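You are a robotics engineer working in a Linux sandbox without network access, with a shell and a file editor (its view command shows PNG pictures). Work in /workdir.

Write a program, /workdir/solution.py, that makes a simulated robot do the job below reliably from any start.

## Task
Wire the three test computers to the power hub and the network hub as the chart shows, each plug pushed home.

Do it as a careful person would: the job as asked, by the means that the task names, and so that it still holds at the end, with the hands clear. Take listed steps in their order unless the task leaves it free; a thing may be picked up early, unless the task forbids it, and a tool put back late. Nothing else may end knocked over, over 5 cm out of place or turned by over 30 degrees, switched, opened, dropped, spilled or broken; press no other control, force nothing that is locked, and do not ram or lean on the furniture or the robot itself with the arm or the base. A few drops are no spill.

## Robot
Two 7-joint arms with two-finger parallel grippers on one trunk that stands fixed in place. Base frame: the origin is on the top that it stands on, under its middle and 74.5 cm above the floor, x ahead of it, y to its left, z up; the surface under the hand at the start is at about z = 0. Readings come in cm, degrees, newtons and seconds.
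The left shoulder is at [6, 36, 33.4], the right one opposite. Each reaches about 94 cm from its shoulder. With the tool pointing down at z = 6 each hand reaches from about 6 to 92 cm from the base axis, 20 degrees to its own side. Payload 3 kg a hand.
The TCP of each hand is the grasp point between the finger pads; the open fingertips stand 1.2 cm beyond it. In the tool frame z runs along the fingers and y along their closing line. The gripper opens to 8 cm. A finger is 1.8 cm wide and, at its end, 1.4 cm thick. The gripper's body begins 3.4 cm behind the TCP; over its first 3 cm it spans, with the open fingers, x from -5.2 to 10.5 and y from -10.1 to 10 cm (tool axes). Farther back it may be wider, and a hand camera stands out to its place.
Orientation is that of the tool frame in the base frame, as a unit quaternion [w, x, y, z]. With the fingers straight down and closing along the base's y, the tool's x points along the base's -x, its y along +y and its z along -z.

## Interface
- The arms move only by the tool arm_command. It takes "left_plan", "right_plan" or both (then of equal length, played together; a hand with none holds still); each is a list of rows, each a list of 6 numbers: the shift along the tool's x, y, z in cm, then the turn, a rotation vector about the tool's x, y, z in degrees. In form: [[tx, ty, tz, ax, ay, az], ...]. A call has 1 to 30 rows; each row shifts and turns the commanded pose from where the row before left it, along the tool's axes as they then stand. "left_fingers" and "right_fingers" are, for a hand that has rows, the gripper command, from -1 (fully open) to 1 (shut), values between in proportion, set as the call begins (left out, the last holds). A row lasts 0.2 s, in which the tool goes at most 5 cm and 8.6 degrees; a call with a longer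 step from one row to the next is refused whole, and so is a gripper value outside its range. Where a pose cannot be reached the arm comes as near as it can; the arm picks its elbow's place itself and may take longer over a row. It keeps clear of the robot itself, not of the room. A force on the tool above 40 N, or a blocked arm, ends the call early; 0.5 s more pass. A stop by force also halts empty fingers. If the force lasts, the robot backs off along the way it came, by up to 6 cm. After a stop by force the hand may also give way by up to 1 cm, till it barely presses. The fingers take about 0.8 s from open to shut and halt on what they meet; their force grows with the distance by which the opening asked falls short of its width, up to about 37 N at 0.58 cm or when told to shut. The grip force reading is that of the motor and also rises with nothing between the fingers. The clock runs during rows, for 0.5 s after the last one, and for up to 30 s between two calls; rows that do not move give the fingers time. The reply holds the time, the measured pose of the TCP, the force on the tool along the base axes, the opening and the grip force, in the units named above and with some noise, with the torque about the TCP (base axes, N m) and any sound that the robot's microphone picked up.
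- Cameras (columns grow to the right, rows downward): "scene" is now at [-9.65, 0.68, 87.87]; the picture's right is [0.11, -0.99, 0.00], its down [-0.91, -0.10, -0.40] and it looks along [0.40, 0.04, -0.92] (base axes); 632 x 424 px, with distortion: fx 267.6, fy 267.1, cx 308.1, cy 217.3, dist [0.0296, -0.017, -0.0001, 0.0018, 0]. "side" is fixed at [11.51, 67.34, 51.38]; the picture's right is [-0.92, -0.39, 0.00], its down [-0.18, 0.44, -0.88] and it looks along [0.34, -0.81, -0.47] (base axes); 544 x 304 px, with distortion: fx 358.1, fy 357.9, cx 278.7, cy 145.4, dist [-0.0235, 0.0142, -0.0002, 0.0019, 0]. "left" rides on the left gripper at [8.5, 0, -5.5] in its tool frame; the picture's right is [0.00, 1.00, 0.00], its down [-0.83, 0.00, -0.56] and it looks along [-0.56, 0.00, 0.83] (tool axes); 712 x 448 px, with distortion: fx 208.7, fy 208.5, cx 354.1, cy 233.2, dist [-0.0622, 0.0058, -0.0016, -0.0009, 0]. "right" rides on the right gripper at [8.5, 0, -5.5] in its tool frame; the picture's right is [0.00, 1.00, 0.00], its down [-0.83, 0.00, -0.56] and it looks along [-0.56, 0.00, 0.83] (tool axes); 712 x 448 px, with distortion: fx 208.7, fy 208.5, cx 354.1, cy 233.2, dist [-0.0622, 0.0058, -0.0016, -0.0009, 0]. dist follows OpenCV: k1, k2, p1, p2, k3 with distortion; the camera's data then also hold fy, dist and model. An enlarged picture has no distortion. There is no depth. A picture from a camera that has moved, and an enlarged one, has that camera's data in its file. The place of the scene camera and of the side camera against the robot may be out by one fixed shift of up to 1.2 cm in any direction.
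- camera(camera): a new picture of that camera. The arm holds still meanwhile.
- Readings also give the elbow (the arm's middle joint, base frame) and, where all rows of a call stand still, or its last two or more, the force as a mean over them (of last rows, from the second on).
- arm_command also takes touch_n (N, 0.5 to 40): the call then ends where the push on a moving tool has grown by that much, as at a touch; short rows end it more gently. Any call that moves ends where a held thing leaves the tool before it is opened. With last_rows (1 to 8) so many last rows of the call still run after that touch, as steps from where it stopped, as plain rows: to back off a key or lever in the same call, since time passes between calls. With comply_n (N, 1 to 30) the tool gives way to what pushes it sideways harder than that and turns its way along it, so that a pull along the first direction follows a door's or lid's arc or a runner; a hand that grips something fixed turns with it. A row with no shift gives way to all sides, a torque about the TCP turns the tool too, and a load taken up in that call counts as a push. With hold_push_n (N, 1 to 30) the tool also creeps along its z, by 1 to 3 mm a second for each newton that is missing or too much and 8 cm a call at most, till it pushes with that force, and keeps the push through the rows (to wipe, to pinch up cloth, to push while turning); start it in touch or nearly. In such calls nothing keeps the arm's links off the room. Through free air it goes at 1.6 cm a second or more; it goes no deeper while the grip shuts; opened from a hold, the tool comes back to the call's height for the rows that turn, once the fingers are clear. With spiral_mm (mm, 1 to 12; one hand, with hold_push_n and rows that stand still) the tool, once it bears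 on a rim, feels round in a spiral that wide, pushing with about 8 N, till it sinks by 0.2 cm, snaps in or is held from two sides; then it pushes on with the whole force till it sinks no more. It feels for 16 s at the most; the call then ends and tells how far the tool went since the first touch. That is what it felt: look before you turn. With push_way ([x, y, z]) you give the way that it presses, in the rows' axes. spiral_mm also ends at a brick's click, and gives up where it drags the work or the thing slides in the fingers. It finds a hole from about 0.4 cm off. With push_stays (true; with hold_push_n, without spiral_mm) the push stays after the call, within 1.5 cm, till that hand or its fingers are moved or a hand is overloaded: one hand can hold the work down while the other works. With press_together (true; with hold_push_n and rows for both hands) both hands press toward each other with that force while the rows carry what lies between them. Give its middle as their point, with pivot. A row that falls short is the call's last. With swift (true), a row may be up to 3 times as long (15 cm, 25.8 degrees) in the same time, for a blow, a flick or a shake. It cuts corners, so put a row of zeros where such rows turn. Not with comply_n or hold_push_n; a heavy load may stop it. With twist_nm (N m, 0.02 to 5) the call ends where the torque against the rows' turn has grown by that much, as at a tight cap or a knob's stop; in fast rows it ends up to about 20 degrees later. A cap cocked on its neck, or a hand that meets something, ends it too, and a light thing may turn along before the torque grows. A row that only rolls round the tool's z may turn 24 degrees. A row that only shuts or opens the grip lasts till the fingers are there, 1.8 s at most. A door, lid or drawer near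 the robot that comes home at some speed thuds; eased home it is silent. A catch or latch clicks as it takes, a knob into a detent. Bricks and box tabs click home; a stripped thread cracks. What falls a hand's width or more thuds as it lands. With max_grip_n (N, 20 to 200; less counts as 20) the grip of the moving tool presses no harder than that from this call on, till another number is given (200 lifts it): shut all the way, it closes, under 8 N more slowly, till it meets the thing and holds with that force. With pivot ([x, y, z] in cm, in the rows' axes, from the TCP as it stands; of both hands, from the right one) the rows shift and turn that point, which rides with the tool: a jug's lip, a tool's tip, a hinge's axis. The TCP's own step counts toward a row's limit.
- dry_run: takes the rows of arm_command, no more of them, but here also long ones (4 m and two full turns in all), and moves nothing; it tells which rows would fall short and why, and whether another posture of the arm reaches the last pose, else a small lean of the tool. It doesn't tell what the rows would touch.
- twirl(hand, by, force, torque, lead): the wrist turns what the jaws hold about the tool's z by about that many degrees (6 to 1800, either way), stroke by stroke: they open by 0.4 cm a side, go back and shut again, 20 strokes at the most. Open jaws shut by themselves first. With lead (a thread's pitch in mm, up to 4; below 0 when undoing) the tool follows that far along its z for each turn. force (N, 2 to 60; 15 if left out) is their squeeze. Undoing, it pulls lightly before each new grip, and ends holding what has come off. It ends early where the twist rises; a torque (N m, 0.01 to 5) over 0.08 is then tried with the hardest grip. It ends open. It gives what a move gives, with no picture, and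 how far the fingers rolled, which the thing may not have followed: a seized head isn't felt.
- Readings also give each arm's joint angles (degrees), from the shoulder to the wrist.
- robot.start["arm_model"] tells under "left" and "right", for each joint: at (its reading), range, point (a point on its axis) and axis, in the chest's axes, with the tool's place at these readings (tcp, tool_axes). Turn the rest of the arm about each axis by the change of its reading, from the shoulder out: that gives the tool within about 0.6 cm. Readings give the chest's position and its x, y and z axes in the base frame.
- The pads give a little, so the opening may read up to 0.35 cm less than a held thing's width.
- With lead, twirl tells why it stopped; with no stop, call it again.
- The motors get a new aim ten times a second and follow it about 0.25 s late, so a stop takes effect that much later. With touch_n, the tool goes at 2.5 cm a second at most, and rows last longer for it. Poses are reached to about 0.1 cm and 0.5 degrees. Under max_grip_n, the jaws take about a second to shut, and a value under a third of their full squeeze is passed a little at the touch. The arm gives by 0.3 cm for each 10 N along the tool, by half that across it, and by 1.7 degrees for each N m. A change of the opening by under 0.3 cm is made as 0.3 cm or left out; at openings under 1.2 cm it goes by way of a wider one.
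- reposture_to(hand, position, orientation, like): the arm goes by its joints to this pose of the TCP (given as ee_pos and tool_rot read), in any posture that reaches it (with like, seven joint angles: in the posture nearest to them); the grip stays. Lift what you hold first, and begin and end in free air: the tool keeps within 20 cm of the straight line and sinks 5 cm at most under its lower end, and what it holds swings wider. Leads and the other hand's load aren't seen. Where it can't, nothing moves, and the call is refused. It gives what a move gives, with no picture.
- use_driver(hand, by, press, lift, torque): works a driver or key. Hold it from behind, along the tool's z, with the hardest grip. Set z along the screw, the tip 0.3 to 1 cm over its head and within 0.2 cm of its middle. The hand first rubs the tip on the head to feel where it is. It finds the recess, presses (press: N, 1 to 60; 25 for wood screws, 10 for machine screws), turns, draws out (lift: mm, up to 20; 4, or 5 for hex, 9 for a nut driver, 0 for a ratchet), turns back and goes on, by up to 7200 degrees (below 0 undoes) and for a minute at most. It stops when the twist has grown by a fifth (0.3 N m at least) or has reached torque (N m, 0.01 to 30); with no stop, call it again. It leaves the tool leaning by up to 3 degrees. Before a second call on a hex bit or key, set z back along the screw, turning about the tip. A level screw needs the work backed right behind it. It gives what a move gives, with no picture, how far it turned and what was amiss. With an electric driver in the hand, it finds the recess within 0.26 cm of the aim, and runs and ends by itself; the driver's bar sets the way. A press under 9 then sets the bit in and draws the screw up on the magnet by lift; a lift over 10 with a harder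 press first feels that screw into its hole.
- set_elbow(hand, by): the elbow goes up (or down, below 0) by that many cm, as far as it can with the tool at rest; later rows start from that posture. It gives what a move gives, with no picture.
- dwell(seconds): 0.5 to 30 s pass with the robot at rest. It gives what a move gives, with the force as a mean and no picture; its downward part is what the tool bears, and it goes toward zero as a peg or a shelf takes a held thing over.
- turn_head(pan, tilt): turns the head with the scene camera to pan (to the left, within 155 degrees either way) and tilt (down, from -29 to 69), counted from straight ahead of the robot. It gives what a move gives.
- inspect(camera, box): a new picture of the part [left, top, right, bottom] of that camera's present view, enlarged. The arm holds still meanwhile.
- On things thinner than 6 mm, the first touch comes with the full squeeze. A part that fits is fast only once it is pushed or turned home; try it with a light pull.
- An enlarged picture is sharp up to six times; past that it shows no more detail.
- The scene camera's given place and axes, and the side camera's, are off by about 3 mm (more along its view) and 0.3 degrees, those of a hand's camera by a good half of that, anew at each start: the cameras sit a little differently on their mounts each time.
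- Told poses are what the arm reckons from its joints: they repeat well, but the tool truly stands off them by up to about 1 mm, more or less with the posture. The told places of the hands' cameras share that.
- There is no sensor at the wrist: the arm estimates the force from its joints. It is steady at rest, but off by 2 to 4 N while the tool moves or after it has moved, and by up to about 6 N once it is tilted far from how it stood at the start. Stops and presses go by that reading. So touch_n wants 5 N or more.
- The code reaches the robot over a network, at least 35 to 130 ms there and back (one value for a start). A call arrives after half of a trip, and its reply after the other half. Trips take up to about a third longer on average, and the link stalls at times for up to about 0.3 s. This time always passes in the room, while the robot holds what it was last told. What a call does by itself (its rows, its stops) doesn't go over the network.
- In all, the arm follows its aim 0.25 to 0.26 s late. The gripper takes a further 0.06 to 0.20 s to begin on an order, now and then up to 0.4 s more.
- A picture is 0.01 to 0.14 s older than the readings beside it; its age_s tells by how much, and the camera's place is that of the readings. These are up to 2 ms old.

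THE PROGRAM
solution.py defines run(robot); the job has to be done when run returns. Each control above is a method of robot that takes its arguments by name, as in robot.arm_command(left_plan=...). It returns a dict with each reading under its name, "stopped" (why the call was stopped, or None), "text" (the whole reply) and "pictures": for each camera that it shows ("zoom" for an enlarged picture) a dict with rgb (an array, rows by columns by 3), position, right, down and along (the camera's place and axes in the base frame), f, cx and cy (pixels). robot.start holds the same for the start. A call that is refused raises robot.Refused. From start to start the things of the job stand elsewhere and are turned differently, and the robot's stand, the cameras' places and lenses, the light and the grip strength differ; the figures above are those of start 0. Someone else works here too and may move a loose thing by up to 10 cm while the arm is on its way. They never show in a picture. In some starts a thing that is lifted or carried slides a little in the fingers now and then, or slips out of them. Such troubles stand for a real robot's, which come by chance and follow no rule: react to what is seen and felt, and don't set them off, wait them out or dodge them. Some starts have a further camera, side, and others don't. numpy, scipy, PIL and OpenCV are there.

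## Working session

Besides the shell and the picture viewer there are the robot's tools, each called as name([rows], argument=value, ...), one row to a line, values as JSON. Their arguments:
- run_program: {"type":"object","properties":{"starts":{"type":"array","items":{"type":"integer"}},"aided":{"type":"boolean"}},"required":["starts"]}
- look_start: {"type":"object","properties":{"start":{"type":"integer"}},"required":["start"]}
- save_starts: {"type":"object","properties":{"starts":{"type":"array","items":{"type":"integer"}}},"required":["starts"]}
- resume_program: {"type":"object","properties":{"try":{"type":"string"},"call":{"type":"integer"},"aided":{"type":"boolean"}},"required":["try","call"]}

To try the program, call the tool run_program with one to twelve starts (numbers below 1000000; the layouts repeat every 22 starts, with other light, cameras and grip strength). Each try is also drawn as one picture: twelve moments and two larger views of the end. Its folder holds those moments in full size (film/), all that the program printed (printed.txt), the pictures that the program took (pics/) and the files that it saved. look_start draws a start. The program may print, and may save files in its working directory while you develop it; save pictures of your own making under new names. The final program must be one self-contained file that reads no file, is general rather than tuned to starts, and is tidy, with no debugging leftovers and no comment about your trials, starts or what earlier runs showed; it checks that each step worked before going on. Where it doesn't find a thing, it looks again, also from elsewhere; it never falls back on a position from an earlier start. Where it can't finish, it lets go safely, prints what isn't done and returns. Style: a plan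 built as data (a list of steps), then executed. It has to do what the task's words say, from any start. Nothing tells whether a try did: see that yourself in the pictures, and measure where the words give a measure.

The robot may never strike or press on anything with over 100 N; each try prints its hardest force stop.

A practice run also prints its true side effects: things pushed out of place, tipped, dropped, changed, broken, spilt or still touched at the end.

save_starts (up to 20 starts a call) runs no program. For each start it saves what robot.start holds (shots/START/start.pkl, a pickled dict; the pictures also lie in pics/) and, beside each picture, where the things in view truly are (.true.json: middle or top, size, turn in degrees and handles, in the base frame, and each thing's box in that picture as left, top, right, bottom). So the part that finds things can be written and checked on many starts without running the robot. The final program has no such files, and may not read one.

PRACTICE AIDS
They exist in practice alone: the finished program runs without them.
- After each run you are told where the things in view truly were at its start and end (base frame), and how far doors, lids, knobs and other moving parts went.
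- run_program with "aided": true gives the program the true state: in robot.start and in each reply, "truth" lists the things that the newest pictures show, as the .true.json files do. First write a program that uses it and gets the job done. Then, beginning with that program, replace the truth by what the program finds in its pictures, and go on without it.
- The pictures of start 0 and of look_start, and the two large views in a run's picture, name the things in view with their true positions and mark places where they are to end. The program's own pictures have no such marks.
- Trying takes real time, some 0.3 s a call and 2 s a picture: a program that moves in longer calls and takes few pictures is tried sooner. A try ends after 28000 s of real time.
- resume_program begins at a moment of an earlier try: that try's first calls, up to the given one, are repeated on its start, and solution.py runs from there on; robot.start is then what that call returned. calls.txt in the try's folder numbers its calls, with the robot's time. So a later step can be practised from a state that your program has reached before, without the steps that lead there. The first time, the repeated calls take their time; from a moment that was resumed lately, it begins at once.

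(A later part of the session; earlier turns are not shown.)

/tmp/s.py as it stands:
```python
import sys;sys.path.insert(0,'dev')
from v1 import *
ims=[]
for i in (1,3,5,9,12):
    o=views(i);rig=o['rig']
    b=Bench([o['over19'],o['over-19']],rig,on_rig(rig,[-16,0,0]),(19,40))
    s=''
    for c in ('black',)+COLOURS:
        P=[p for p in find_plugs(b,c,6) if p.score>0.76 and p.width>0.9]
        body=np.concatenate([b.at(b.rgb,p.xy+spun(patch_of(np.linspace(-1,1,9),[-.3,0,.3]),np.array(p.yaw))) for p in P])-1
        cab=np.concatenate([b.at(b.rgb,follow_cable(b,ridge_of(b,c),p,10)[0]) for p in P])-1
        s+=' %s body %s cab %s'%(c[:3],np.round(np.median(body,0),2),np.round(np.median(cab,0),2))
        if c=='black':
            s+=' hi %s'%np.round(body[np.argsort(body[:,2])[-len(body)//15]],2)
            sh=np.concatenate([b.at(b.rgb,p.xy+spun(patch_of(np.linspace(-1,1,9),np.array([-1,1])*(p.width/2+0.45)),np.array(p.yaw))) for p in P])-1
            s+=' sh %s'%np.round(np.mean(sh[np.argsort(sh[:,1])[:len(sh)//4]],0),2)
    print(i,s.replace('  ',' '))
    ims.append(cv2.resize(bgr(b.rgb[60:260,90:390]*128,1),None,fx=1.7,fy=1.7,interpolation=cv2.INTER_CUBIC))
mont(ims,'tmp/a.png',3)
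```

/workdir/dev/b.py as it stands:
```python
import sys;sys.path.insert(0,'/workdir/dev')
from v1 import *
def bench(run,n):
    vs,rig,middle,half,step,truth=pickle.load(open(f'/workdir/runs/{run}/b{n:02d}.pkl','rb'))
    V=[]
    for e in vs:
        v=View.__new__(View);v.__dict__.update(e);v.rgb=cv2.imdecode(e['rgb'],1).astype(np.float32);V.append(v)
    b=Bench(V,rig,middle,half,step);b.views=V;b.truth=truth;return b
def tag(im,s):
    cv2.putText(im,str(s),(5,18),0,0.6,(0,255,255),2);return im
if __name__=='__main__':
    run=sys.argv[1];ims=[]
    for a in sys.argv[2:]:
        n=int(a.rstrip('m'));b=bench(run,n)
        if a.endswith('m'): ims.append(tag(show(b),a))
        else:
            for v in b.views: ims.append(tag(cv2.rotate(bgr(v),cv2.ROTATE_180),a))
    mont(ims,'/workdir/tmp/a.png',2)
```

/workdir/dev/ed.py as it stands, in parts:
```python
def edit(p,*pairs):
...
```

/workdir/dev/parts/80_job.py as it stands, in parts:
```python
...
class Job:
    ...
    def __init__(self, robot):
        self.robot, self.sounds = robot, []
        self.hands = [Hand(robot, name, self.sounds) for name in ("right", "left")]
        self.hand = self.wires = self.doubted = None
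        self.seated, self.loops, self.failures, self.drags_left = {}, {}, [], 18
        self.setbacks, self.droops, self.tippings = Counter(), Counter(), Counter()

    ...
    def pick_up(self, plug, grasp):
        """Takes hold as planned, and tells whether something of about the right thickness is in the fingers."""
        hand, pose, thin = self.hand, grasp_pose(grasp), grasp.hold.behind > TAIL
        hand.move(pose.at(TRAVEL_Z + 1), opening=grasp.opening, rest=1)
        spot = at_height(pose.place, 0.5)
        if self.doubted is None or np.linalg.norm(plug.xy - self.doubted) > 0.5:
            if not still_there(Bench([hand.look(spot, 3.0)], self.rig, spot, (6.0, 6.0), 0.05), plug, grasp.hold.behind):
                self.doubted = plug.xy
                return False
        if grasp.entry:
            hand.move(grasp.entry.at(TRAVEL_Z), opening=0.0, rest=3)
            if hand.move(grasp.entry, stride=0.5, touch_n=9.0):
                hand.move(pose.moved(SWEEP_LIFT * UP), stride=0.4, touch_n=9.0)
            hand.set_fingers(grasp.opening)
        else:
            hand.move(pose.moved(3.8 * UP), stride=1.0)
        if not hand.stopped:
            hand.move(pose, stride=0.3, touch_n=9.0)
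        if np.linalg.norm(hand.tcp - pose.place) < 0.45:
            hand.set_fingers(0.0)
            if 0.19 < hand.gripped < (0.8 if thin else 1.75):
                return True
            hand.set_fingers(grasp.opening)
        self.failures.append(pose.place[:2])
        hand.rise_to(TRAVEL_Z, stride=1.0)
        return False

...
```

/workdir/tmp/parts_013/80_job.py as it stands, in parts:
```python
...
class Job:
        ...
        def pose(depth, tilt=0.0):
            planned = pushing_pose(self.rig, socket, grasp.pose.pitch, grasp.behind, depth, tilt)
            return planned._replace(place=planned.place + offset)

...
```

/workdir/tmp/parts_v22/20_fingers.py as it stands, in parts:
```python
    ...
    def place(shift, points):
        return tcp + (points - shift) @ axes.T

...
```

```bash
cd /workdir; cat dev/harness.py; cat dev/s.py dev/q.py dev/ed.py
```

```text
# ---- development harness
import pickle,time as _time
_LOG=open('log.txt','w');_N=[0];_S={'t':0,'truth':None,'n':0,'h':'right','q':{}}
def _f(x):
    if isinstance(x,Plug): return '<%s %s %s y%.0f s%.2f w%.2f%s>'%(x.colour,x.kind,np.round(x.xy,1),x.yaw,x.score,x.width,' @'+x.socket.name if x.socket else '')
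    if isinstance(x,Grasp): p=grasp_pose(x);return 'G(%s y%.0f p%.0f r%.0f o%.1f b%.1f%s%s c%.1f)'%(np.round(p.place,1),*p[1:],x.opening,x.hold.behind,' back' if x.backward else '',' direct' if x.direct else '',x.cost)+(' in'+str(np.round((x.entry.place-p.place)[:2],1)) if x.entry else '')+(' leave' if x.leave else '')
    if isinstance(x,Pose): return 'P(%s y%.0f p%.0f r%.0f)'%(np.round(x.place,1),*x[1:])
    if isinstance(x,Socket): return x.name
    if isinstance(x,Hand): return x.name
    if isinstance(x,End): return 'E(%s %s t%.1f %s)'%(_f(x.plug),x.socket.name,x.trouble,_f(x.hooked))
    if isinstance(x,Wire): return x.sockets[0].name+'-'+x.sockets[1].name
    if isinstance(x,Bench): return 'B%02d'%x.n
    if isinstance(x,(tuple,list)): return '('+' '.join(map(_f,x))+')'
    if isinstance(x,np.ndarray): return np.array2string(np.round(x,2),suppress_small=True)
    if isinstance(x,float): return '%.2f'%x
    return str(x)
def log(*a): print(*map(_f,a),file=_LOG,flush=True)
class Spy:
    def __init__(s,r): s.r=r;s.start=r.start;s.Refused=r.Refused;s.n=0
    def __getattr__(s,n):
        def f(**k):
            o=getattr(s.r,n)(**k);s.n+=1;_S['n']=s.n
            h=_S['h']='left' if 'left_plan' in k or 'left' in (k.get('hand'),k.get('camera')) else 'right'
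            if 'truth' in o: _S['truth']=o['truth']
            if h+'_wrist_force' not in o: return o
            _S['force']=o[h+'_wrist_force'];_S['torque']=o[h+'_ft_torque'];_S['t']=o['t'];p=np.array(o[h+'_ee_pos'])
            st=o.get('stopped')
            if st and not (o.get('heard')=='snap' and 'as was asked' in st): log('      stop#%d'%s.n,st.split('): ')[-1][:60].replace('the force on the tool changed by as much as was asked; the c','touch'),p)
            if 'spiral_mm' in k: log('      spiral#%d'%s.n,p)
            if o.get('heard'): log('      heard#%d'%s.n,o['heard'],p)
            if o['right_elbow'][1]<-44: log('      elbow',o['right_elbow'])
            return o
        return f
def _wrap(owner,name,args=lambda a:(),after=lambda a,r:(r,)):
    fn=getattr(owner,name) if owner else globals()[name]
    def g(*a,**k):
        r=fn(*a,**k);log('  #%d'%_S['n'],name,*args(a),'->',*after(a,r));return r
    setattr(owner,name,g) if owner else globals().__setitem__(name,g)
_bi=Bench.__init__
def _keep(views): return [{**v.__dict__,'rgb':cv2.imencode('.png',v.rgb.astype(np.uint8))[1]} for v in views]
def _init(s,views,rig,middle,half,step=0.1):
    _bi(s,views,rig,middle,half,step);_N[0]+=1;s.n=_N[0]
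    pickle.dump((_keep(views),rig,middle,half,step,_S['truth']),open('b%02d.pkl'%s.n,'wb'))
Bench.__init__=_init
_wrap(Job,'calibrate',lambda a:a[1:],lambda a,r:(r,a[1].rig,a[1].shift))
_wrap(Job,'plan_wiring')
_ce=Job.choose_end
def _ce2(s,*a):
    r=_ce(s,*a);log('  #%d'%_S['n'],*(('chosen',r[1],r[2],r[0].socket,s.hand) if r else ('choose_end -> None',)))
    if r and _S['truth']:
        T=[t for t in _S['truth'] if 'plug' in t['name'] and np.linalg.norm(np.array(t['centre'][:2])-r[1].xy)<1.2]
        if T: log('      truth',{k:v for k,v in T[0].items() if k not in('name','box','corners')})
    return r
Job.choose_end=_ce2
_mv=Hand.move
def _mv2(s,*poses,**k):
    q=s.arm.follow(s.joints,[s.aim,*poses])[-1];r=_mv(s,*poses,**k)
    e=np.linalg.norm(s.arm.frames(q)[2][3]-s.arm.frames(s.joints)[2][3])
    if not s.stopped and (e>3 or not r): log('      jump#%d'%_S['n'],r,e,np.round(q),np.round(s.joints),poses[-1])
    return r
Hand.move=_mv2
_sh=sits_home
def sits_home(view,rig,socket):
    r=_sh(view,rig,socket);_N[0]+=1;log('      seat',_N[0],socket,r)
    pickle.dump((_keep([view]),rig,socket.name),open('s%02d.pkl'%_N[0],'wb'));return r
_mg=measure_grip
def measure_grip(views,kind,planned):
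    r=_mg(views,kind,planned);_N[0]+=1
    pickle.dump((_keep(views),kind,planned,r),open('g%02d.pkl'%_N[0],'wb'))
    log('      grip' if r is planned else '      regrip',_N[0],planned,None if r is None else r-planned);return r
_pu=Job.pick_up
def _pu2(s,*a):
    k=len(s.seated);_S['idle']=_S.get('idle',0)+1 if k<=_S.get('best',-1) else 0;_S['best']=max(k,_S.get('best',-1))
    if _S['idle']>(5 if k else 8) or _S['t']>1500: log('ABORT');raise SystemExit
    return _pu(s,*a)
Job.pick_up=_pu2
_wrap(Job,'tip_over',lambda a:a[1:])
_wrap(Job,'press_home',lambda a:a[1:])
_wrap(Job,'check_seats',lambda a:a[1:],lambda a,r:(len(a[0].seated),))
_wrap(Job,'loose_leads',lambda a:a[1:])
_wrap(Job,'look_closely')
_wrap(Job,'loose_ends')
_wrap(None,'choose_grasp',lambda a:(a[0],'L' if a[1].arm.side>0 else 'R'))
_wrap(None,'still_there',lambda a:a[:1])
_sf=Hand.set_fingers
def _sf2(s,o):
    _sf(s,o)
    if o==0: _S['w']=_S.get('w',[])+[s.gripped]
Hand.set_fingers=_sf2
_wrap(Job,'pick_up',after=lambda a,r:(r,_S.pop('w',[]),a[0].hand.tcp[2]-grasp_pose(a[2]).place[2]))
_sq=Job.square_up
def _sq2(s,*a):
    r=_sq(s,*a)
    if 'w' in _S: log('      squared',_S.pop('w'),r.roll)
    return r
Job.square_up=_sq2
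_wrap(None,'choose_draw',lambda a:(a[0],'L' if a[1].arm.side>0 else 'R',a[2],a[3]))
_wrap(None,'choose_swing',lambda a:(a[0],'L' if a[1].arm.side>0 else 'R',a[2]),lambda a,r:(r,r and r.leave))
_wrap(None,'choose_fetch',lambda a:(a[0],'L' if a[1].arm.side>0 else 'R',a[2]),lambda a,r:(r,r and r.leave))
_wrap(Job,'put_down',lambda a:a[1:],lambda a,r:())
_wrap(Job,'push_in',lambda a:a[1:2])
_wrap(Job,'connect',lambda a:a[1:2],lambda a,r:(r,'t=%.0f cpu=%.0f'%(_S['t'],_time.process_time()),'\n'))
_run=run
def run(robot):
    try: _run(Spy(robot))
    except SystemExit: print('aborted')
import sys,re,glob
for pat in sys.argv[1:]:
  for d in sorted(glob.glob(f'/workdir/runs/{pat}*')):
    L=open(d+'/log.txt').read().split('\n');print('==',d.split('/')[-1],open(d+'/printed.txt').read().strip()[-200:].replace('\n',' '))
    n={'in':0,'sweep':0,'roll':0,'spiral':0};look='';t='';stops=[];sp=0
    for l in L:
        s=re.sub(r'\s+',' ',l.strip()).replace('[ ','[').replace(' ]',']')
        if 'chosen' in s: look=s.split('chosen ')[1];stops=[];sp=0
        if 'touch [' in s: stops.append(s.split('touch ')[1].split()[-1].rstrip(']'))
        if 'pick_up' in s: n['sweep']+=' in[' in look;n['roll']+=not re.search(' r-?0 ',look)
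        if 'spiral#' in s: n['spiral']+=1;sp+=1;continue
        if 'push_in' in s and 'True' in s:
            n['in']+=1
            if sp: print(' ',s.split()[0],'spirals',sp,'|',look)
        if 'connect' in s: t=s.split('-> ')[1]
        if re.search('pick_up -> False|put_down|push_in.*False|unroll',s): print(' ',s[:70],*stops[-1:],'|',look)
        elif re.search(r'pop|blocked|limit|connect.*False|press_home|elbow|jump|regrip|squared|seat.*False|tip_over|ABORT|None\)|thud|error|choose_end -> None|calibrate.*False|left the',s) and 'plan_wiring' not in s: print(' ',s[:170])
    print('  ',n,t)
import sys,re;sys.path.insert(0,'/workdir/dev')
from b import *
# montage of the surveys of a run: q.py run first count [every]
run=sys.argv[1];first=int(sys.argv[2]);count=int(sys.argv[3])
L=open(f'/workdir/runs/{run}/log.txt').read().split('\n')
S=[];cur=None
for l in L:
    m=re.search(r'#(\d+) loose_leads B(\d+)',l)
    if m and (not S or S[-1][0]!=int(m[2])): S.append([int(m[2]),'#'+m[1],None])
    m=re.search(r'chosen <(\w+) \w+ \[\s*([-\d.]+)\s+([-\d.]+)\s*\] y(\S+).*G\(.* b(\S+)',l)
    if m and S: S[-1][2]=(float(m[2]),float(m[3]));S[-1][1]+=' b'+m[5]
    for k,t in (('pick_up -> False',' miss'),('put_down',' put'),('pop',' POP')):
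        if k in l and S and 'seats' not in l: S[-1][1]+=t
    m=re.search(r'push_in (.*) -> (\w)',l)
    if m: S[-1][1]+=' '+m[1].replace('NETWORK','N').replace('POWER','P')+('' if m[2]=='T' else ' FAIL')
ims=[]
for n,t,xy in S[first:first+count]:
    b=bench(run,n);rgb=b.rgb.copy()
    im=np.clip(rgb*np.array([95,125,150]),0,255).astype(np.uint8)[...,::-1].copy();im[~b.seen]=30
    if xy: cv2.circle(im,tuple(b.pixels(np.array(xy)).astype(int)),26,(0,255,0),1,cv2.LINE_AA)
    im=cv2.resize(im[25:335,90:770],None,fx=.68,fy=.68,interpolation=cv2.INTER_AREA)
    cv2.putText(im,f'B{n} {t}',(4,im.shape[0]-6),0,0.45,(255,255,255),1,cv2.LINE_AA);ims.append(im)
mont(ims,'/workdir/tmp/a.png',3);print(len(S))
def edit(p,*pairs):
    p='/workdir/dev/'+p;s=open(p).read()
    for a,b in pairs:
        if isinstance(a,tuple):
            i=s.find(a[0]);j=s.find(a[1],i) if a[1] else len(s)
            if min(i,j)<0: print('FAILED',p,a);continue
            s=s[:i]+b+s[j:]
        elif s.count(a)!=1: print('FAILED',p,a,s.count(a))
        else: s=s.replace(a,b)
    open(p,'w').write(s)
```

```bash
cd /workdir; sed -n 312,335p dev/parts/80_job.py; ls runs | tail -8; python dev/s.py 028*27; python dev/q.py $(ls runs | grep '028.*27') 12 12
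```

```text
        """Picks the end and the hand that suit best and looks closely; returns the end, its plug and the grasp."""
        options = []
        for end, hand in itertools.product(ends, self.hands):
            cramped = max(52 - np.linalg.norm(end.plug.xy - hand.arm.shoulder[:2]), 0.0)
            options.append((end.trouble + 0.03 * cramped + 0.4 * (hand is not self.hand), end, hand))
        ranked = []
        for trouble, end, hand in sorted(options, key=lambda option: option[0]):
            pose = all(trouble < total for total, *_ in ranked) and self.close_pose(hand, end.plug)
            room = pose and self.room_for(hand, pose)
            grasp = room and choose_grasp(bench, room, end.plug, end.socket, self.failures, self.droops[end.socket])
            if grasp:
                ranked.append((trouble + grasp.cost, end, hand, pose))
        for _, end, hand, pose in sorted(ranked, key=lambda option: option[0]):
            self.use(hand)
            close, plug = self.look_closely(pose, end.plug)
            grasp = plug and choose_grasp(close, self.room, plug, end.socket, self.failures, self.droops[end.socket])
            if grasp:
                return end, plug, grasp
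            self.come_up()
        return None

    def connect(self, wire, near):
        """Plugs in both ends of a wire, moving a plug to a better place first where it lies badly.

027_start32
027_start34
028_start27
028_start30
028_start37
028_start38
028_start42
028_start45
== 028_start27 aborted
  jump#47 False 1.23 [70. 11. 13. 112. -10. 66. -35.] [68. 13. 14. 113. -10. 62. -35.] P([15.2 -19.9 28.] y-123 p-10 r0)
  #154 put_down P([27.6 9. 1.4] y0 p4 r0) 7.40 -> | <black round [34. 8.8] y-4 s0.94 w1.14> G([31.3 9. 1.4] y-4 p4 r-0 o2.3 b2.5 c4.1) leave yellow 5 V left
  #199 put_down P([17.8 9. 1.4] y0 p4 r0) 4.00 -> | <black round [23.4 12.] y14 s0.95 w1.15> G([20. 11. 1.4] y14 p4 r0 o2.0 b3.3 c4.3) leave red 5 V right
  regrip 43 [0.22 -0.79 4.] [-0.14 -0.27 -8.5]
  #352 pick_up -> False (0.07) 5.86 | <yellow patch [31.3 -31.] y-43 s0.87 w1.95> G([28.5 -28.6 1.5] y-27 p12 r-0 o1.7 b3.3 c12.8) in[-0.6 -1.1] yellow NET left
  #392 put_down P([25. -29.5 1.4] y-40 p4 r0) 4.00 -> 2. | <yellow patch [31.5 -30.9] y-45 s0.97 w1.50> G([26.5 -26.1 1.4] y-35 p4 r-0 o1.3 b6.8 c16.7) in[0.9 1.2] NETWORK 2 left
  #411 put_down P([20. -23.4 1.4] y-3 p-4 r0) 4.00 -> | <yellow patch [32.2 -29.6] y-26 s0.92 w1.50> G([22.7 -25.5 1.4] y-3 p-4 r-0 o1.7 b10.3 c10.1) in[-0.3 0.] leave yellow NET left
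  regrip 72 [0.35 -0.9 12.] [1.12 0.08 7.1]
  #439 spirals 1 | <yellow patch [30.3 -26.5] y-15 s1.00 w1.44> G([30. -26.4 1.5] y-15 p12 r-0 o2.3 b0.0 direct c0.9) in[0.2 0.6] leave yellow NET left
  #463 pick_up -> False () 6.04 2.75 | <yellow patch [23.9 -25.9] y-103 s1.00 w1.55> G([23.9 -25.7 1.4] y-103 p4 r-0 o2.4 b0.0 direct c0.8) in[-0.9 0.2] NETWORK 2 left
  #476 pick_up -> False () 5.96 2.72 | <yellow patch [24.6 -26.3] y-98 s1.00 w1.55> G([24.6 -26.1 1.4] y-98 p4 r-0 o2.4 b0.0 direct c0.7) in[-0.9 0.1] NETWORK 2 left
  #489 pick_up -> False () 5.83 2.59 | <yellow patch [25.8 -26.7] y-95 s1.00 w1.55> G([25.8 -26.4 1.5] y-95 p12 r-0 o2.4 b0.0 direct c1.0) in[-0.9 -0.2] NETWORK 2 left
  #502 pick_up -> False () 5.89 2.76 | <yellow patch [25.7 -27.] y-96 s1.00 w1.55> G([25.7 -26.7 1.5] y-96 p12 r-0 o2.4 b0.0 direct c3.4) in[-0.9 0.1] NETWORK 2 left
  #515 pick_up -> False () 5.94 2.68 | <yellow patch [27.6 -27.5] y-89 s1.00 w1.55> G([27.5 -27.2 1.4] y-79 p4 r-0 o2.7 b0.0 direct c1.0) in[-0.8 -0.5] NETWORK 2 left
  ABORT
   {'in': 11, 'sweep': 14, 'roll': 4, 'spiral': 1} True t=572 cpu=57
30
```

```bash
cd /workdir; python dev/q.py 028_start27 18 12
```

```text
30
```

View /workdir/tmp/a.png

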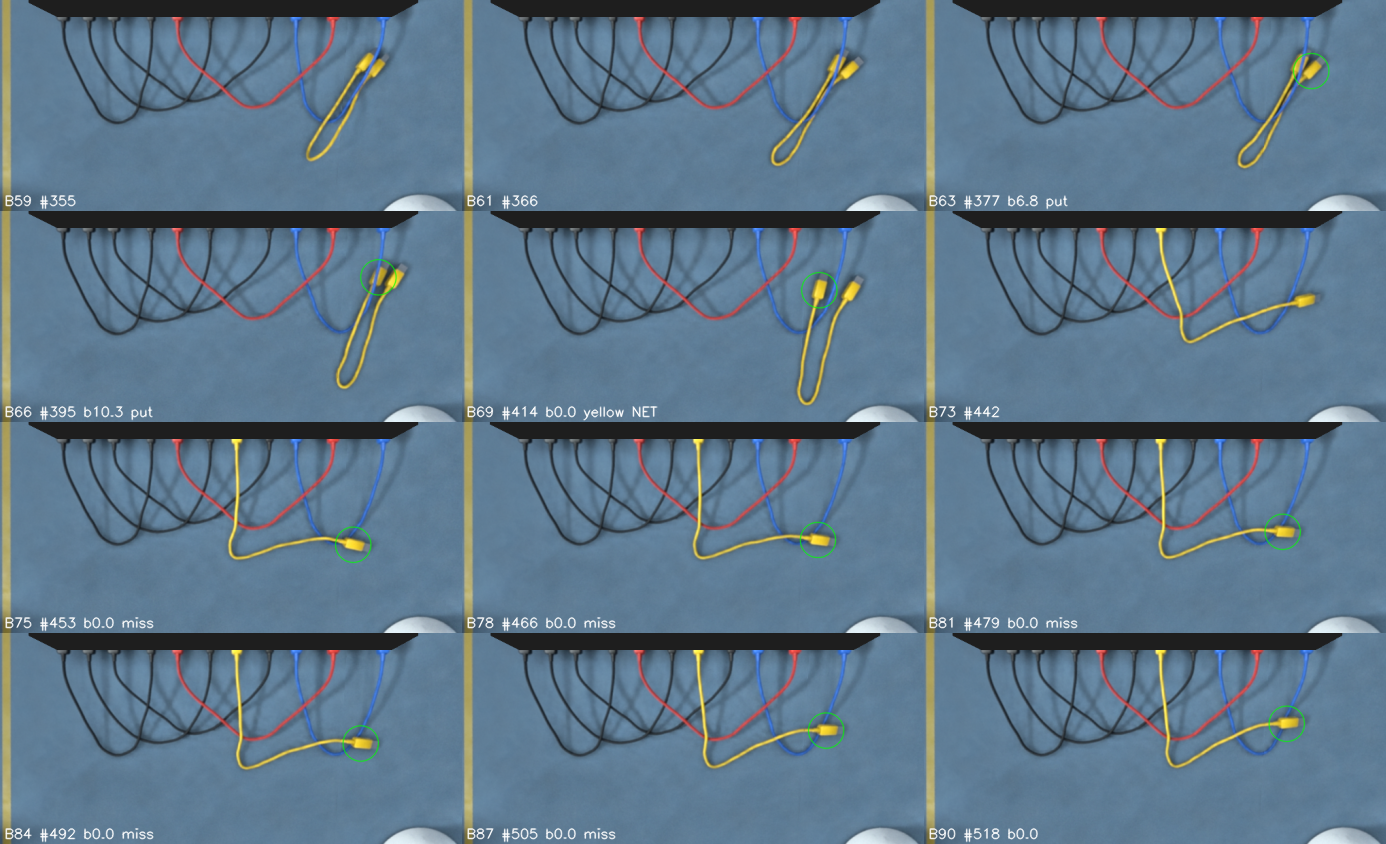

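```bash
cd /workdir/dev; cp -r parts ../tmp/parts_v23; cat > ../tmp/e.py <<'E'
from ed import edit
edit('parts/80_job.py',
("self.seated, self.loops, self.failures, self.drags_left = {}, {}, [], 18","self.seated, self.loops, self.failures, self.fumbles, self.drags_left = {}, {}, [], 0, 18"),
('''        """Takes hold as planned, and tells whether something of about the right thickness is in the fingers."""
''','''        """Takes hold as planned, and tells whether something of about the right thickness is in the fingers.

        Where sweeping keeps failing it is left out, since it also moves a plug that lies on top of the cable.
        """
'''),
("        if grasp.entry:\n","        if grasp.entry and self.fumbles % 3 != 2:\n"),
("""(0.8 if thin else 1.75):
                return True
""","""(0.8 if thin else 1.75):
                self.fumbles = 0
                return True
"""),
("""        self.failures.append(pose.place[:2])
""","""        self.failures.append(pose.place[:2])
        self.fumbles += 1
"""))
E
PYTHONPATH=. python ../tmp/e.py; sed -i 's/>(5 if k else 8) or _S\[.t.\]>1500/>(9 if k else 10) or _S["t"]>1800/' harness.py; grep -n ABORT harness.py; ./build.sh
```

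```text
76:    if _S['idle']>(9 if k else 10) or _S["t"]>1800: log('ABORT');raise SystemExit
2117 solution.py
```

run_program(starts=[44,46,47,48,94,51,55,58])

```text
start 44: the program ran to its end; ended at 734 s after 447 calls; force stops 0; side effects: none; picture: runs/029_start44/film.png
truly, at the start (base frame, cm): power lead middle [22.8, 20.4, 0.3]; flat power plug middle [32.9, 19.6, 0.5], turned -108.0 degrees; round power plug middle [31.5, 15.2, 0.6], turned -108.0 degrees; power lead middle [21.8, 5.9, 0.3]; flat power plug middle [32.1, 8.2, 0.5], turned -85.0 degrees; round power plug middle [31.1, 4.7, 0.6], turned -81.0 degrees; power lead middle [24.3, -2.3, 0.3]; flat power plug middle [33.9, -0.8, 0.5], turned -91.0 degrees; round power plug middle [34.3, -4.4, 0.6], turned -91.0 degrees; red patch lead middle [22.7, -23.2, 0.3]; red patch plug middle [32.1, -19.0, 0.6], turned -79.0 degrees; red patch plug middle [33.0, -23.5, 0.6], turned -79.0 degrees; yellow patch lead middle [24.0, -30.2, 0.3]; yellow patch plug middle [34.0, -27.5, 0.6], turned -88.0 degrees; yellow patch plug middle [34.1, -32.1, 0.6], turned -88.0 degrees; blue patch lead middle [23.2, -9.1, 0.3]
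truly, at the end (base frame, cm): power lead middle [30.3, 2.8, 2.5]; flat power plug middle [39.2, 11.2, 4.2], turned -90.0 degrees; round power plug middle [39.2, -5.2, 4.2], turned -90.0 degrees; power lead middle [29.9, 8.6, 2.1]; flat power plug middle [39.1, 14.6, 4.1], turned -90.0 degrees; round power plug middle [39.2, 2.8, 4.2], turned -90.0 degrees; power lead middle [31.2, -2.7, 2.6]; flat power plug middle [39.2, 7.8, 4.2], turned -90.0 degrees; round power plug middle [39.2, -13.2, 4.2], turned -90.0 degrees; red patch lead middle [31.1, -11.2, 2.7]; red patch plug middle [39.4, -0.8, 4.2], turned -90.0 degrees; red patch plug middle [39.4, -21.8, 4.2], turned -90.0 degrees; yellow patch lead middle [30.3, -17.5, 2.4]; yellow patch plug middle [39.3, -8.8, 4.2], turned -89.0 degrees; yellow patch plug middle [39.4, -25.2, 4.2], turned -90.0 degrees; blue patch lead middle [30.3, -21.2, 2.8]
All six leads are in as the chart shows.

start 46: the program ran to its end; ended at 798 s after 459 calls; force stops 0; side effects: none; picture: runs/029_start46/film.png
truly, at the start (base frame, cm): power lead middle [23.8, 25.7, 0.3]; flat power plug middle [33.7, 24.2, 0.5], turned -112.0 degrees; round power plug middle [32.0, 19.9, 0.6], turned -112.0 degrees; power lead middle [24.3, 8.5, 0.3]; flat power plug middle [33.5, 12.6, 0.5], turned -79.0 degrees; round power plug middle [34.4, 8.1, 0.6], turned -79.0 degrees; power lead middle [21.6, -4.6, 0.3]; flat power plug middle [30.0, 1.0, 0.5], turned -69.0 degrees; round power plug middle [31.6, -3.3, 0.6], turned -70.0 degrees; red patch lead middle [25.2, -18.8, 0.3]; red patch plug middle [35.6, -18.3, 0.6], turned -101.0 degrees; red patch plug middle [34.7, -22.8, 0.6], turned -101.0 degrees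; yellow patch lead middle [24.8, -32.7, 0.3]; yellow patch plug middle [35.1, -33.4, 0.6], turned -107.0 degrees; yellow patch plug middle [33.7, -37.8, 0.6], turned -107.0 degrees; blue patch lead middle [23.1, -12.4, 0.3]
truly, at the end (base frame, cm): power lead middle [29.8, 8.7, 2.4]; flat power plug middle [39.1, 14.6, 4.2], turned -90.0 degrees; round power plug middle [39.2, 2.8, 4.2], turned -90.0 degrees; power lead middle [30.4, 3.0, 2.4]; flat power plug middle [39.1, 11.2, 4.2], turned -90.0 degrees; round power plug middle [39.2, -5.2, 4.2], turned -90.0 degrees; power lead middle [31.2, -2.7, 2.4]; flat power plug middle [39.1, 7.8, 4.2], turned -90.0 degrees; round power plug middle [39.2, -13.2, 4.2], turned -90.0 degrees; red patch lead middle [31.0, -11.2, 2.6]; red patch plug middle [39.4, -0.8, 4.2], turned -90.0 degrees; red patch plug middle [39.4, -21.8, 4.2], turned -90.0 degrees; yellow patch lead middle [30.4, -17.5, 2.5]; yellow patch plug middle [39.4, -8.8, 4.2], turned -90.0 degrees; yellow patch plug middle [39.4, -25.2, 4.3], turned -90.0 degrees; blue patch lead middle [30.2, -21.2, 2.9]
All six leads are in as the chart shows.

start 47: the program ran to its end; ended at 802 s after 467 calls; force stops 0; side effects: none; picture: runs/029_start47/film.png
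truly, at the start (base frame, cm): power lead middle [25.0, 21.5, 0.3]; flat power plug middle [35.1, 21.4, 0.5], turned -103.0 degrees; round power plug middle [34.1, 16.9, 0.6], turned -103.0 degrees; power lead middle [20.3, 6.9, 0.3]; flat power plug middle [28.6, 11.9, 0.5], turned -77.0 degrees; round power plug middle [30.8, 7.5, 0.6], turned -78.0 degrees; power lead middle [19.3, 1.7, 0.4]; flat power plug middle [29.1, -0.7, 0.5], turned -115.0 degrees; round power plug middle [27.1, -4.6, 0.6], turned -118.0 degrees; red patch lead middle [25.3, -21.9, 0.3]; red patch plug middle [34.8, -17.7, 0.6], turned -79.0 degrees; red patch plug middle [35.7, -22.3, 0.6], turned -79.0 degrees; yellow patch lead middle [27.4, -35.6, 0.3]; yellow patch plug middle [37.6, -34.2, 0.6], turned -95.0 degrees; yellow patch plug middle [37.1, -38.8, 0.6], turned -95.0 degrees; blue patch lead middle [23.5, -10.0, 0.3]
truly, at the end (base frame, cm): power lead middle [29.8, 8.7, 2.4]; flat power plug middle [39.2, 14.6, 4.2], turned -90.0 degrees; round power plug middle [39.2, 2.8, 4.2], turned -90.0 degrees; power lead middle [30.4, 2.9, 2.4]; flat power plug middle [39.2, 11.2, 4.2], turned -90.0 degrees; round power plug middle [39.2, -5.2, 4.2], turned -90.0 degrees; power lead middle [31.2, -2.7, 2.5]; flat power plug middle [39.1, 7.8, 4.2], turned -90.0 degrees; round power plug middle [39.2, -13.2, 4.2], turned -90.0 degrees; red patch lead middle [31.1, -11.2, 2.3]; red patch plug middle [39.3, -0.8, 4.1], turned -90.0 degrees; red patch plug middle [39.3, -21.8, 4.2], turned -90.0 degrees; yellow patch lead middle [32.4, -15.8, 3.7]; yellow patch plug middle [39.4, -8.8, 4.2], turned -90.0 degrees; yellow patch plug middle [39.4, -25.2, 4.2], turned -90.0 degrees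; blue patch lead middle [29.9, -22.8, 2.2]
All six leads are in as the chart shows.

start 48: the program ran to its end; ended at 914 s after 525 calls; force stops 0; side effects: none; picture: runs/029_start48/film.png
truly, at the start (base frame, cm): power lead middle [31.4, 17.1, 0.3]; flat power plug middle [41.4, 15.7, 0.5], turned -111.0 degrees; round power plug middle [39.8, 11.4, 0.6], turned -111.0 degrees; power lead middle [31.9, 3.6, 0.3]; flat power plug middle [41.8, 5.7, 0.5], turned -91.0 degrees; round power plug middle [41.7, 1.1, 0.6], turned -91.0 degrees; power lead middle [28.6, -9.4, 0.3]; flat power plug middle [38.0, -5.7, 0.5], turned -82.0 degrees; round power plug middle [38.7, -10.3, 0.6], turned -82.0 degrees; red patch lead middle [24.5, -24.6, 0.3]; red patch plug middle [34.9, -24.0, 0.6], turned -99.0 degrees; red patch plug middle [34.1, -28.5, 0.6], turned -100.0 degrees; yellow patch lead middle [29.3, -40.8, 0.3]; yellow patch plug middle [38.5, -36.2, 0.6], turned -76.0 degrees; yellow patch plug middle [39.6, -40.7, 0.6], turned -76.0 degrees; blue patch lead middle [25.0, -16.2, 0.3]
truly, at the end (base frame, cm): power lead middle [34.9, 3.7, 2.3]; flat power plug middle [44.2, 9.6, 4.2], turned -90.0 degrees; round power plug middle [44.2, -2.2, 4.2], turned -90.0 degrees; power lead middle [35.4, -2.0, 2.2]; flat power plug middle [44.1, 6.2, 4.2], turned -90.0 degrees; round power plug middle [44.2, -10.2, 4.2], turned -90.0 degrees; power lead middle [36.3, -7.9, 2.3]; flat power plug middle [44.1, 2.8, 4.2], turned -90.0 degrees; round power plug middle [44.2, -18.2, 4.2], turned -90.0 degrees; red patch lead middle [36.1, -16.2, 2.5]; red patch plug middle [44.4, -5.8, 4.2], turned -90.0 degrees; red patch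 plug middle [44.4, -26.8, 4.2], turned -90.0 degrees; yellow patch lead middle [35.4, -22.1, 2.2]; yellow patch plug middle [44.4, -13.8, 4.2], turned -90.0 degrees; yellow patch plug middle [44.4, -30.2, 4.2], turned -90.0 degrees; blue patch lead middle [35.5, -26.0, 2.5]
All six leads are in as the chart shows.

start 94: the program ran to its end; ended at 664 s after 401 calls; force stops 0; side effects: none; picture: runs/029_start94/film.png
truly, at the start (base frame, cm): power lead middle [27.8, 16.9, 0.3]; flat power plug middle [37.5, 19.8, 0.5], turned -86.0 degrees; round power plug middle [37.8, 15.2, 0.6], turned -86.0 degrees; power lead middle [25.6, 8.1, 0.3]; flat power plug middle [35.7, 8.5, 0.5], turned -101.0 degrees; round power plug middle [34.9, 4.0, 0.6], turned -101.0 degrees; power lead middle [27.0, -4.1, 0.4]; flat power plug middle [37.0, -0.7, 0.5], turned -80.0 degrees; round power plug middle [36.6, -5.5, 0.6], turned -83.0 degrees; red patch lead middle [25.8, -17.8, 0.3]; red patch plug middle [35.8, -20.4, 0.6], turned -118.0 degrees; red patch plug middle [33.7, -24.5, 0.6], turned -118.0 degrees; yellow patch lead middle [27.6, -38.2, 0.3]; yellow patch plug middle [35.9, -32.2, 0.6], turned -67.0 degrees; yellow patch plug middle [37.7, -36.4, 0.6], turned -67.0 degrees; blue patch lead middle [30.4, -8.1, 0.3]
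truly, at the end (base frame, cm): power lead middle [34.8, 8.7, 2.4]; flat power plug middle [44.1, 14.6, 4.2], turned -90.0 degrees; round power plug middle [44.2, 2.8, 4.2], turned -90.0 degrees; power lead middle [35.4, 3.0, 2.3]; flat power plug middle [44.2, 11.2, 4.2], turned -90.0 degrees; round power plug middle [44.2, -5.2, 4.2], turned -90.0 degrees; power lead middle [36.3, -2.8, 2.1]; flat power plug middle [44.1, 7.8, 4.1], turned -90.0 degrees; round power plug middle [44.2, -13.2, 4.2], turned -90.0 degrees; red patch lead middle [36.0, -11.2, 2.6]; red patch plug middle [44.4, -0.8, 4.2], turned -90.0 degrees; red patch plug middle [44.3, -21.8, 4.2], turned -90.0 degrees; yellow patch lead middle [35.4, -17.7, 2.4]; yellow patch plug middle [44.3, -8.8, 4.2], turned -89.0 degrees; yellow patch plug middle [44.4, -25.2, 4.2], turned -90.0 degrees; blue patch lead middle [35.1, -21.2, 2.8]
All six leads are in as the chart shows.

start 51: the program ran to its end; ended at 673 s after 397 calls; force stops 0; side effects: none; picture: runs/029_start51/film.png
truly, at the start (base frame, cm): power lead middle [28.3, 18.7, 0.3]; flat power plug middle [37.9, 15.5, 0.5], turned -121.0 degrees; round power plug middle [35.6, 11.6, 0.6], turned -121.0 degrees; power lead middle [22.4, 5.6, 0.3]; flat power plug middle [32.1, 2.9, 0.5], turned -119.0 degrees; round power plug middle [30.0, -1.0, 0.6], turned -117.0 degrees; power lead middle [31.6, -3.2, 0.3]; flat power plug middle [40.3, 2.4, 0.5], turned -100.0 degrees; round power plug middle [39.5, -2.1, 0.6], turned -100.0 degrees; red patch lead middle [23.5, -24.5, 0.3]; red patch plug middle [33.8, -24.4, 0.6], turned -102.0 degrees; red patch plug middle [32.8, -28.9, 0.6], turned -103.0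 degrees; yellow patch lead middle [24.7, -38.0, 0.3]; yellow patch plug middle [34.4, -34.6, 0.6], turned -84.0 degrees; yellow patch plug middle [34.9, -39.2, 0.6], turned -84.0 degrees; blue patch lead middle [30.4, -18.0, 0.3]
truly, at the end (base frame, cm): power lead middle [34.9, 3.6, 2.3]; flat power plug middle [44.1, 9.6, 4.2], turned -90.0 degrees; round power plug middle [44.2, -2.2, 4.2], turned -90.0 degrees; power lead middle [35.4, -2.0, 2.3]; flat power plug middle [44.1, 6.2, 4.2], turned -90.0 degrees; round power plug middle [44.2, -10.2, 4.2], turned -90.0 degrees; power lead middle [36.8, -8.6, 2.4]; flat power plug middle [44.1, 2.8, 4.2], turned -90.0 degrees; round power plug middle [44.2, -18.2, 4.2], turned -90.0 degrees; red patch lead middle [36.1, -16.1, 2.5]; red patch plug middle [44.4, -5.8, 4.2], turned -90.0 degrees; red patch plug middle [44.3, -26.8, 4.2], turned -91.0 degrees; yellow patch lead middle [35.4, -22.6, 2.4]; yellow patch plug middle [44.4, -13.8, 4.2], turned -90.0 degrees; yellow patch plug middle [44.4, -30.2, 4.2], turned -90.0 degrees; blue patch lead middle [35.2, -25.9, 2.8]
All six leads are in as the chart shows.

start 55: the program ran to its end; ended at 926 s after 530 calls; force stops 0; side effects: none; picture: runs/029_start55/film.png
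truly, at the start (base frame, cm): power lead middle [25.8, 13.3, 0.3]; flat power plug middle [33.0, 20.4, 0.5], turned -58.0 degrees; round power plug middle [35.4, 16.6, 0.6], turned -58.0 degrees; power lead middle [17.2, 6.7, 0.3]; flat power plug middle [27.3, 6.7, 0.5], turned -103.0 degrees; round power plug middle [26.3, 2.2, 0.6], turned -103.0 degrees; power lead middle [22.7, -0.6, 0.3]; flat power plug middle [32.8, -0.6, 0.5], turned -103.0 degrees; round power plug middle [31.8, -5.0, 0.6], turned -103.0 degrees; red patch lead middle [20.5, -14.5, 0.6]; red patch plug middle [29.5, -19.9, 0.6], turned -131.0 degrees; red patch plug middle [26.3, -23.0, 0.6], turned -136.0 degrees; yellow patch lead middle [25.0, -38.0, 0.3]; yellow patch plug middle [32.7, -31.2, 0.6], turned -62.0 degrees; yellow patch plug middle [34.9, -35.2, 0.6], turned -62.0 degrees; blue patch lead middle [19.3, -12.2, 0.3]
truly, at the end (base frame, cm): power lead middle [29.8, 8.7, 2.6]; flat power plug middle [39.1, 14.6, 4.2], turned -90.0 degrees; round power plug middle [39.2, 2.8, 4.2], turned -90.0 degrees; power lead middle [30.4, 3.0, 2.3]; flat power plug middle [39.1, 11.2, 4.2], turned -90.0 degrees; round power plug middle [39.2, -5.2, 4.2], turned -90.0 degrees; power lead middle [33.3, -3.1, 2.6]; flat power plug middle [39.1, 7.8, 4.2], turned -90.0 degrees; round power plug middle [39.1, -13.1, 4.2], turned -92.0 degrees; red patch lead middle [31.0, -11.1, 2.9]; red patch plug middle [39.4, -0.8, 4.2], turned -90.0 degrees; red patch plug middle [39.4, -21.8, 4.2], turned -90.0 degrees; yellow patch lead middle [32.2, -16.5, 3.1]; yellow patch plug middle [39.4, -8.8, 4.2], turned -90.0 degrees; yellow patch plug middle [39.4, -25.2, 4.2], turned -90.0 degrees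; blue patch lead middle [29.9, -22.8, 2.2]
All six leads are in as the chart shows.

start 58: the program ran to its end; ended at 924 s after 554 calls; force stops 0; side effects: none; picture: runs/029_start58/film.png
truly, at the start (base frame, cm): power lead middle [28.9, 24.8, 0.3]; flat power plug middle [38.4, 21.5, 0.5], turned -122.0 degrees; round power plug middle [36.0, 17.6, 0.6], turned -122.0 degrees; power lead middle [24.1, 10.5, 0.3]; flat power plug middle [34.2, 10.9, 0.5], turned -101.0 degrees; round power plug middle [33.4, 6.4, 0.6], turned -101.0 degrees; power lead middle [18.6, -3.5, 0.4]; flat power plug middle [28.5, -1.2, 0.5], turned -90.0 degrees; round power plug middle [28.3, -6.0, 0.6], turned -90.0 degrees; red patch lead middle [18.6, -18.5, 0.3]; red patch plug middle [28.8, -20.3, 0.6], turned -113.0 degrees; red patch plug middle [27.0, -24.6, 0.6], turned -113.0 degrees; yellow patch lead middle [29.3, -30.7, 0.3]; yellow patch plug middle [39.2, -33.6, 0.6], turned -119.0 degrees; yellow patch plug middle [36.9, -37.6, 0.6], turned -119.0 degrees; blue patch lead middle [20.6, -8.2, 0.3]
truly, at the end (base frame, cm): power lead middle [29.8, 8.7, 2.3]; flat power plug middle [39.1, 14.6, 4.2], turned -90.0 degrees; round power plug middle [39.2, 2.8, 4.2], turned -90.0 degrees; power lead middle [30.4, 3.0, 2.3]; flat power plug middle [39.1, 11.2, 4.2], turned -90.0 degrees; round power plug middle [39.2, -5.2, 4.2], turned -90.0 degrees; power lead middle [31.3, -2.7, 2.4]; flat power plug middle [39.1, 7.8, 4.2], turned -90.0 degrees; round power plug middle [39.2, -13.2, 4.2], turned -90.0 degrees; red patch lead middle [31.1, -11.8, 2.7]; red patch plug middle [39.4, -0.8, 4.2], turned -90.0 degrees; red patch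 plug middle [39.4, -21.8, 4.2], turned -90.0 degrees; yellow patch lead middle [32.2, -16.7, 3.2]; yellow patch plug middle [39.4, -8.8, 4.2], turned -90.0 degrees; yellow patch plug middle [39.3, -25.2, 4.2], turned -90.0 degrees; blue patch lead middle [31.4, -19.6, 3.4]
All six leads are in as the chart shows.
```

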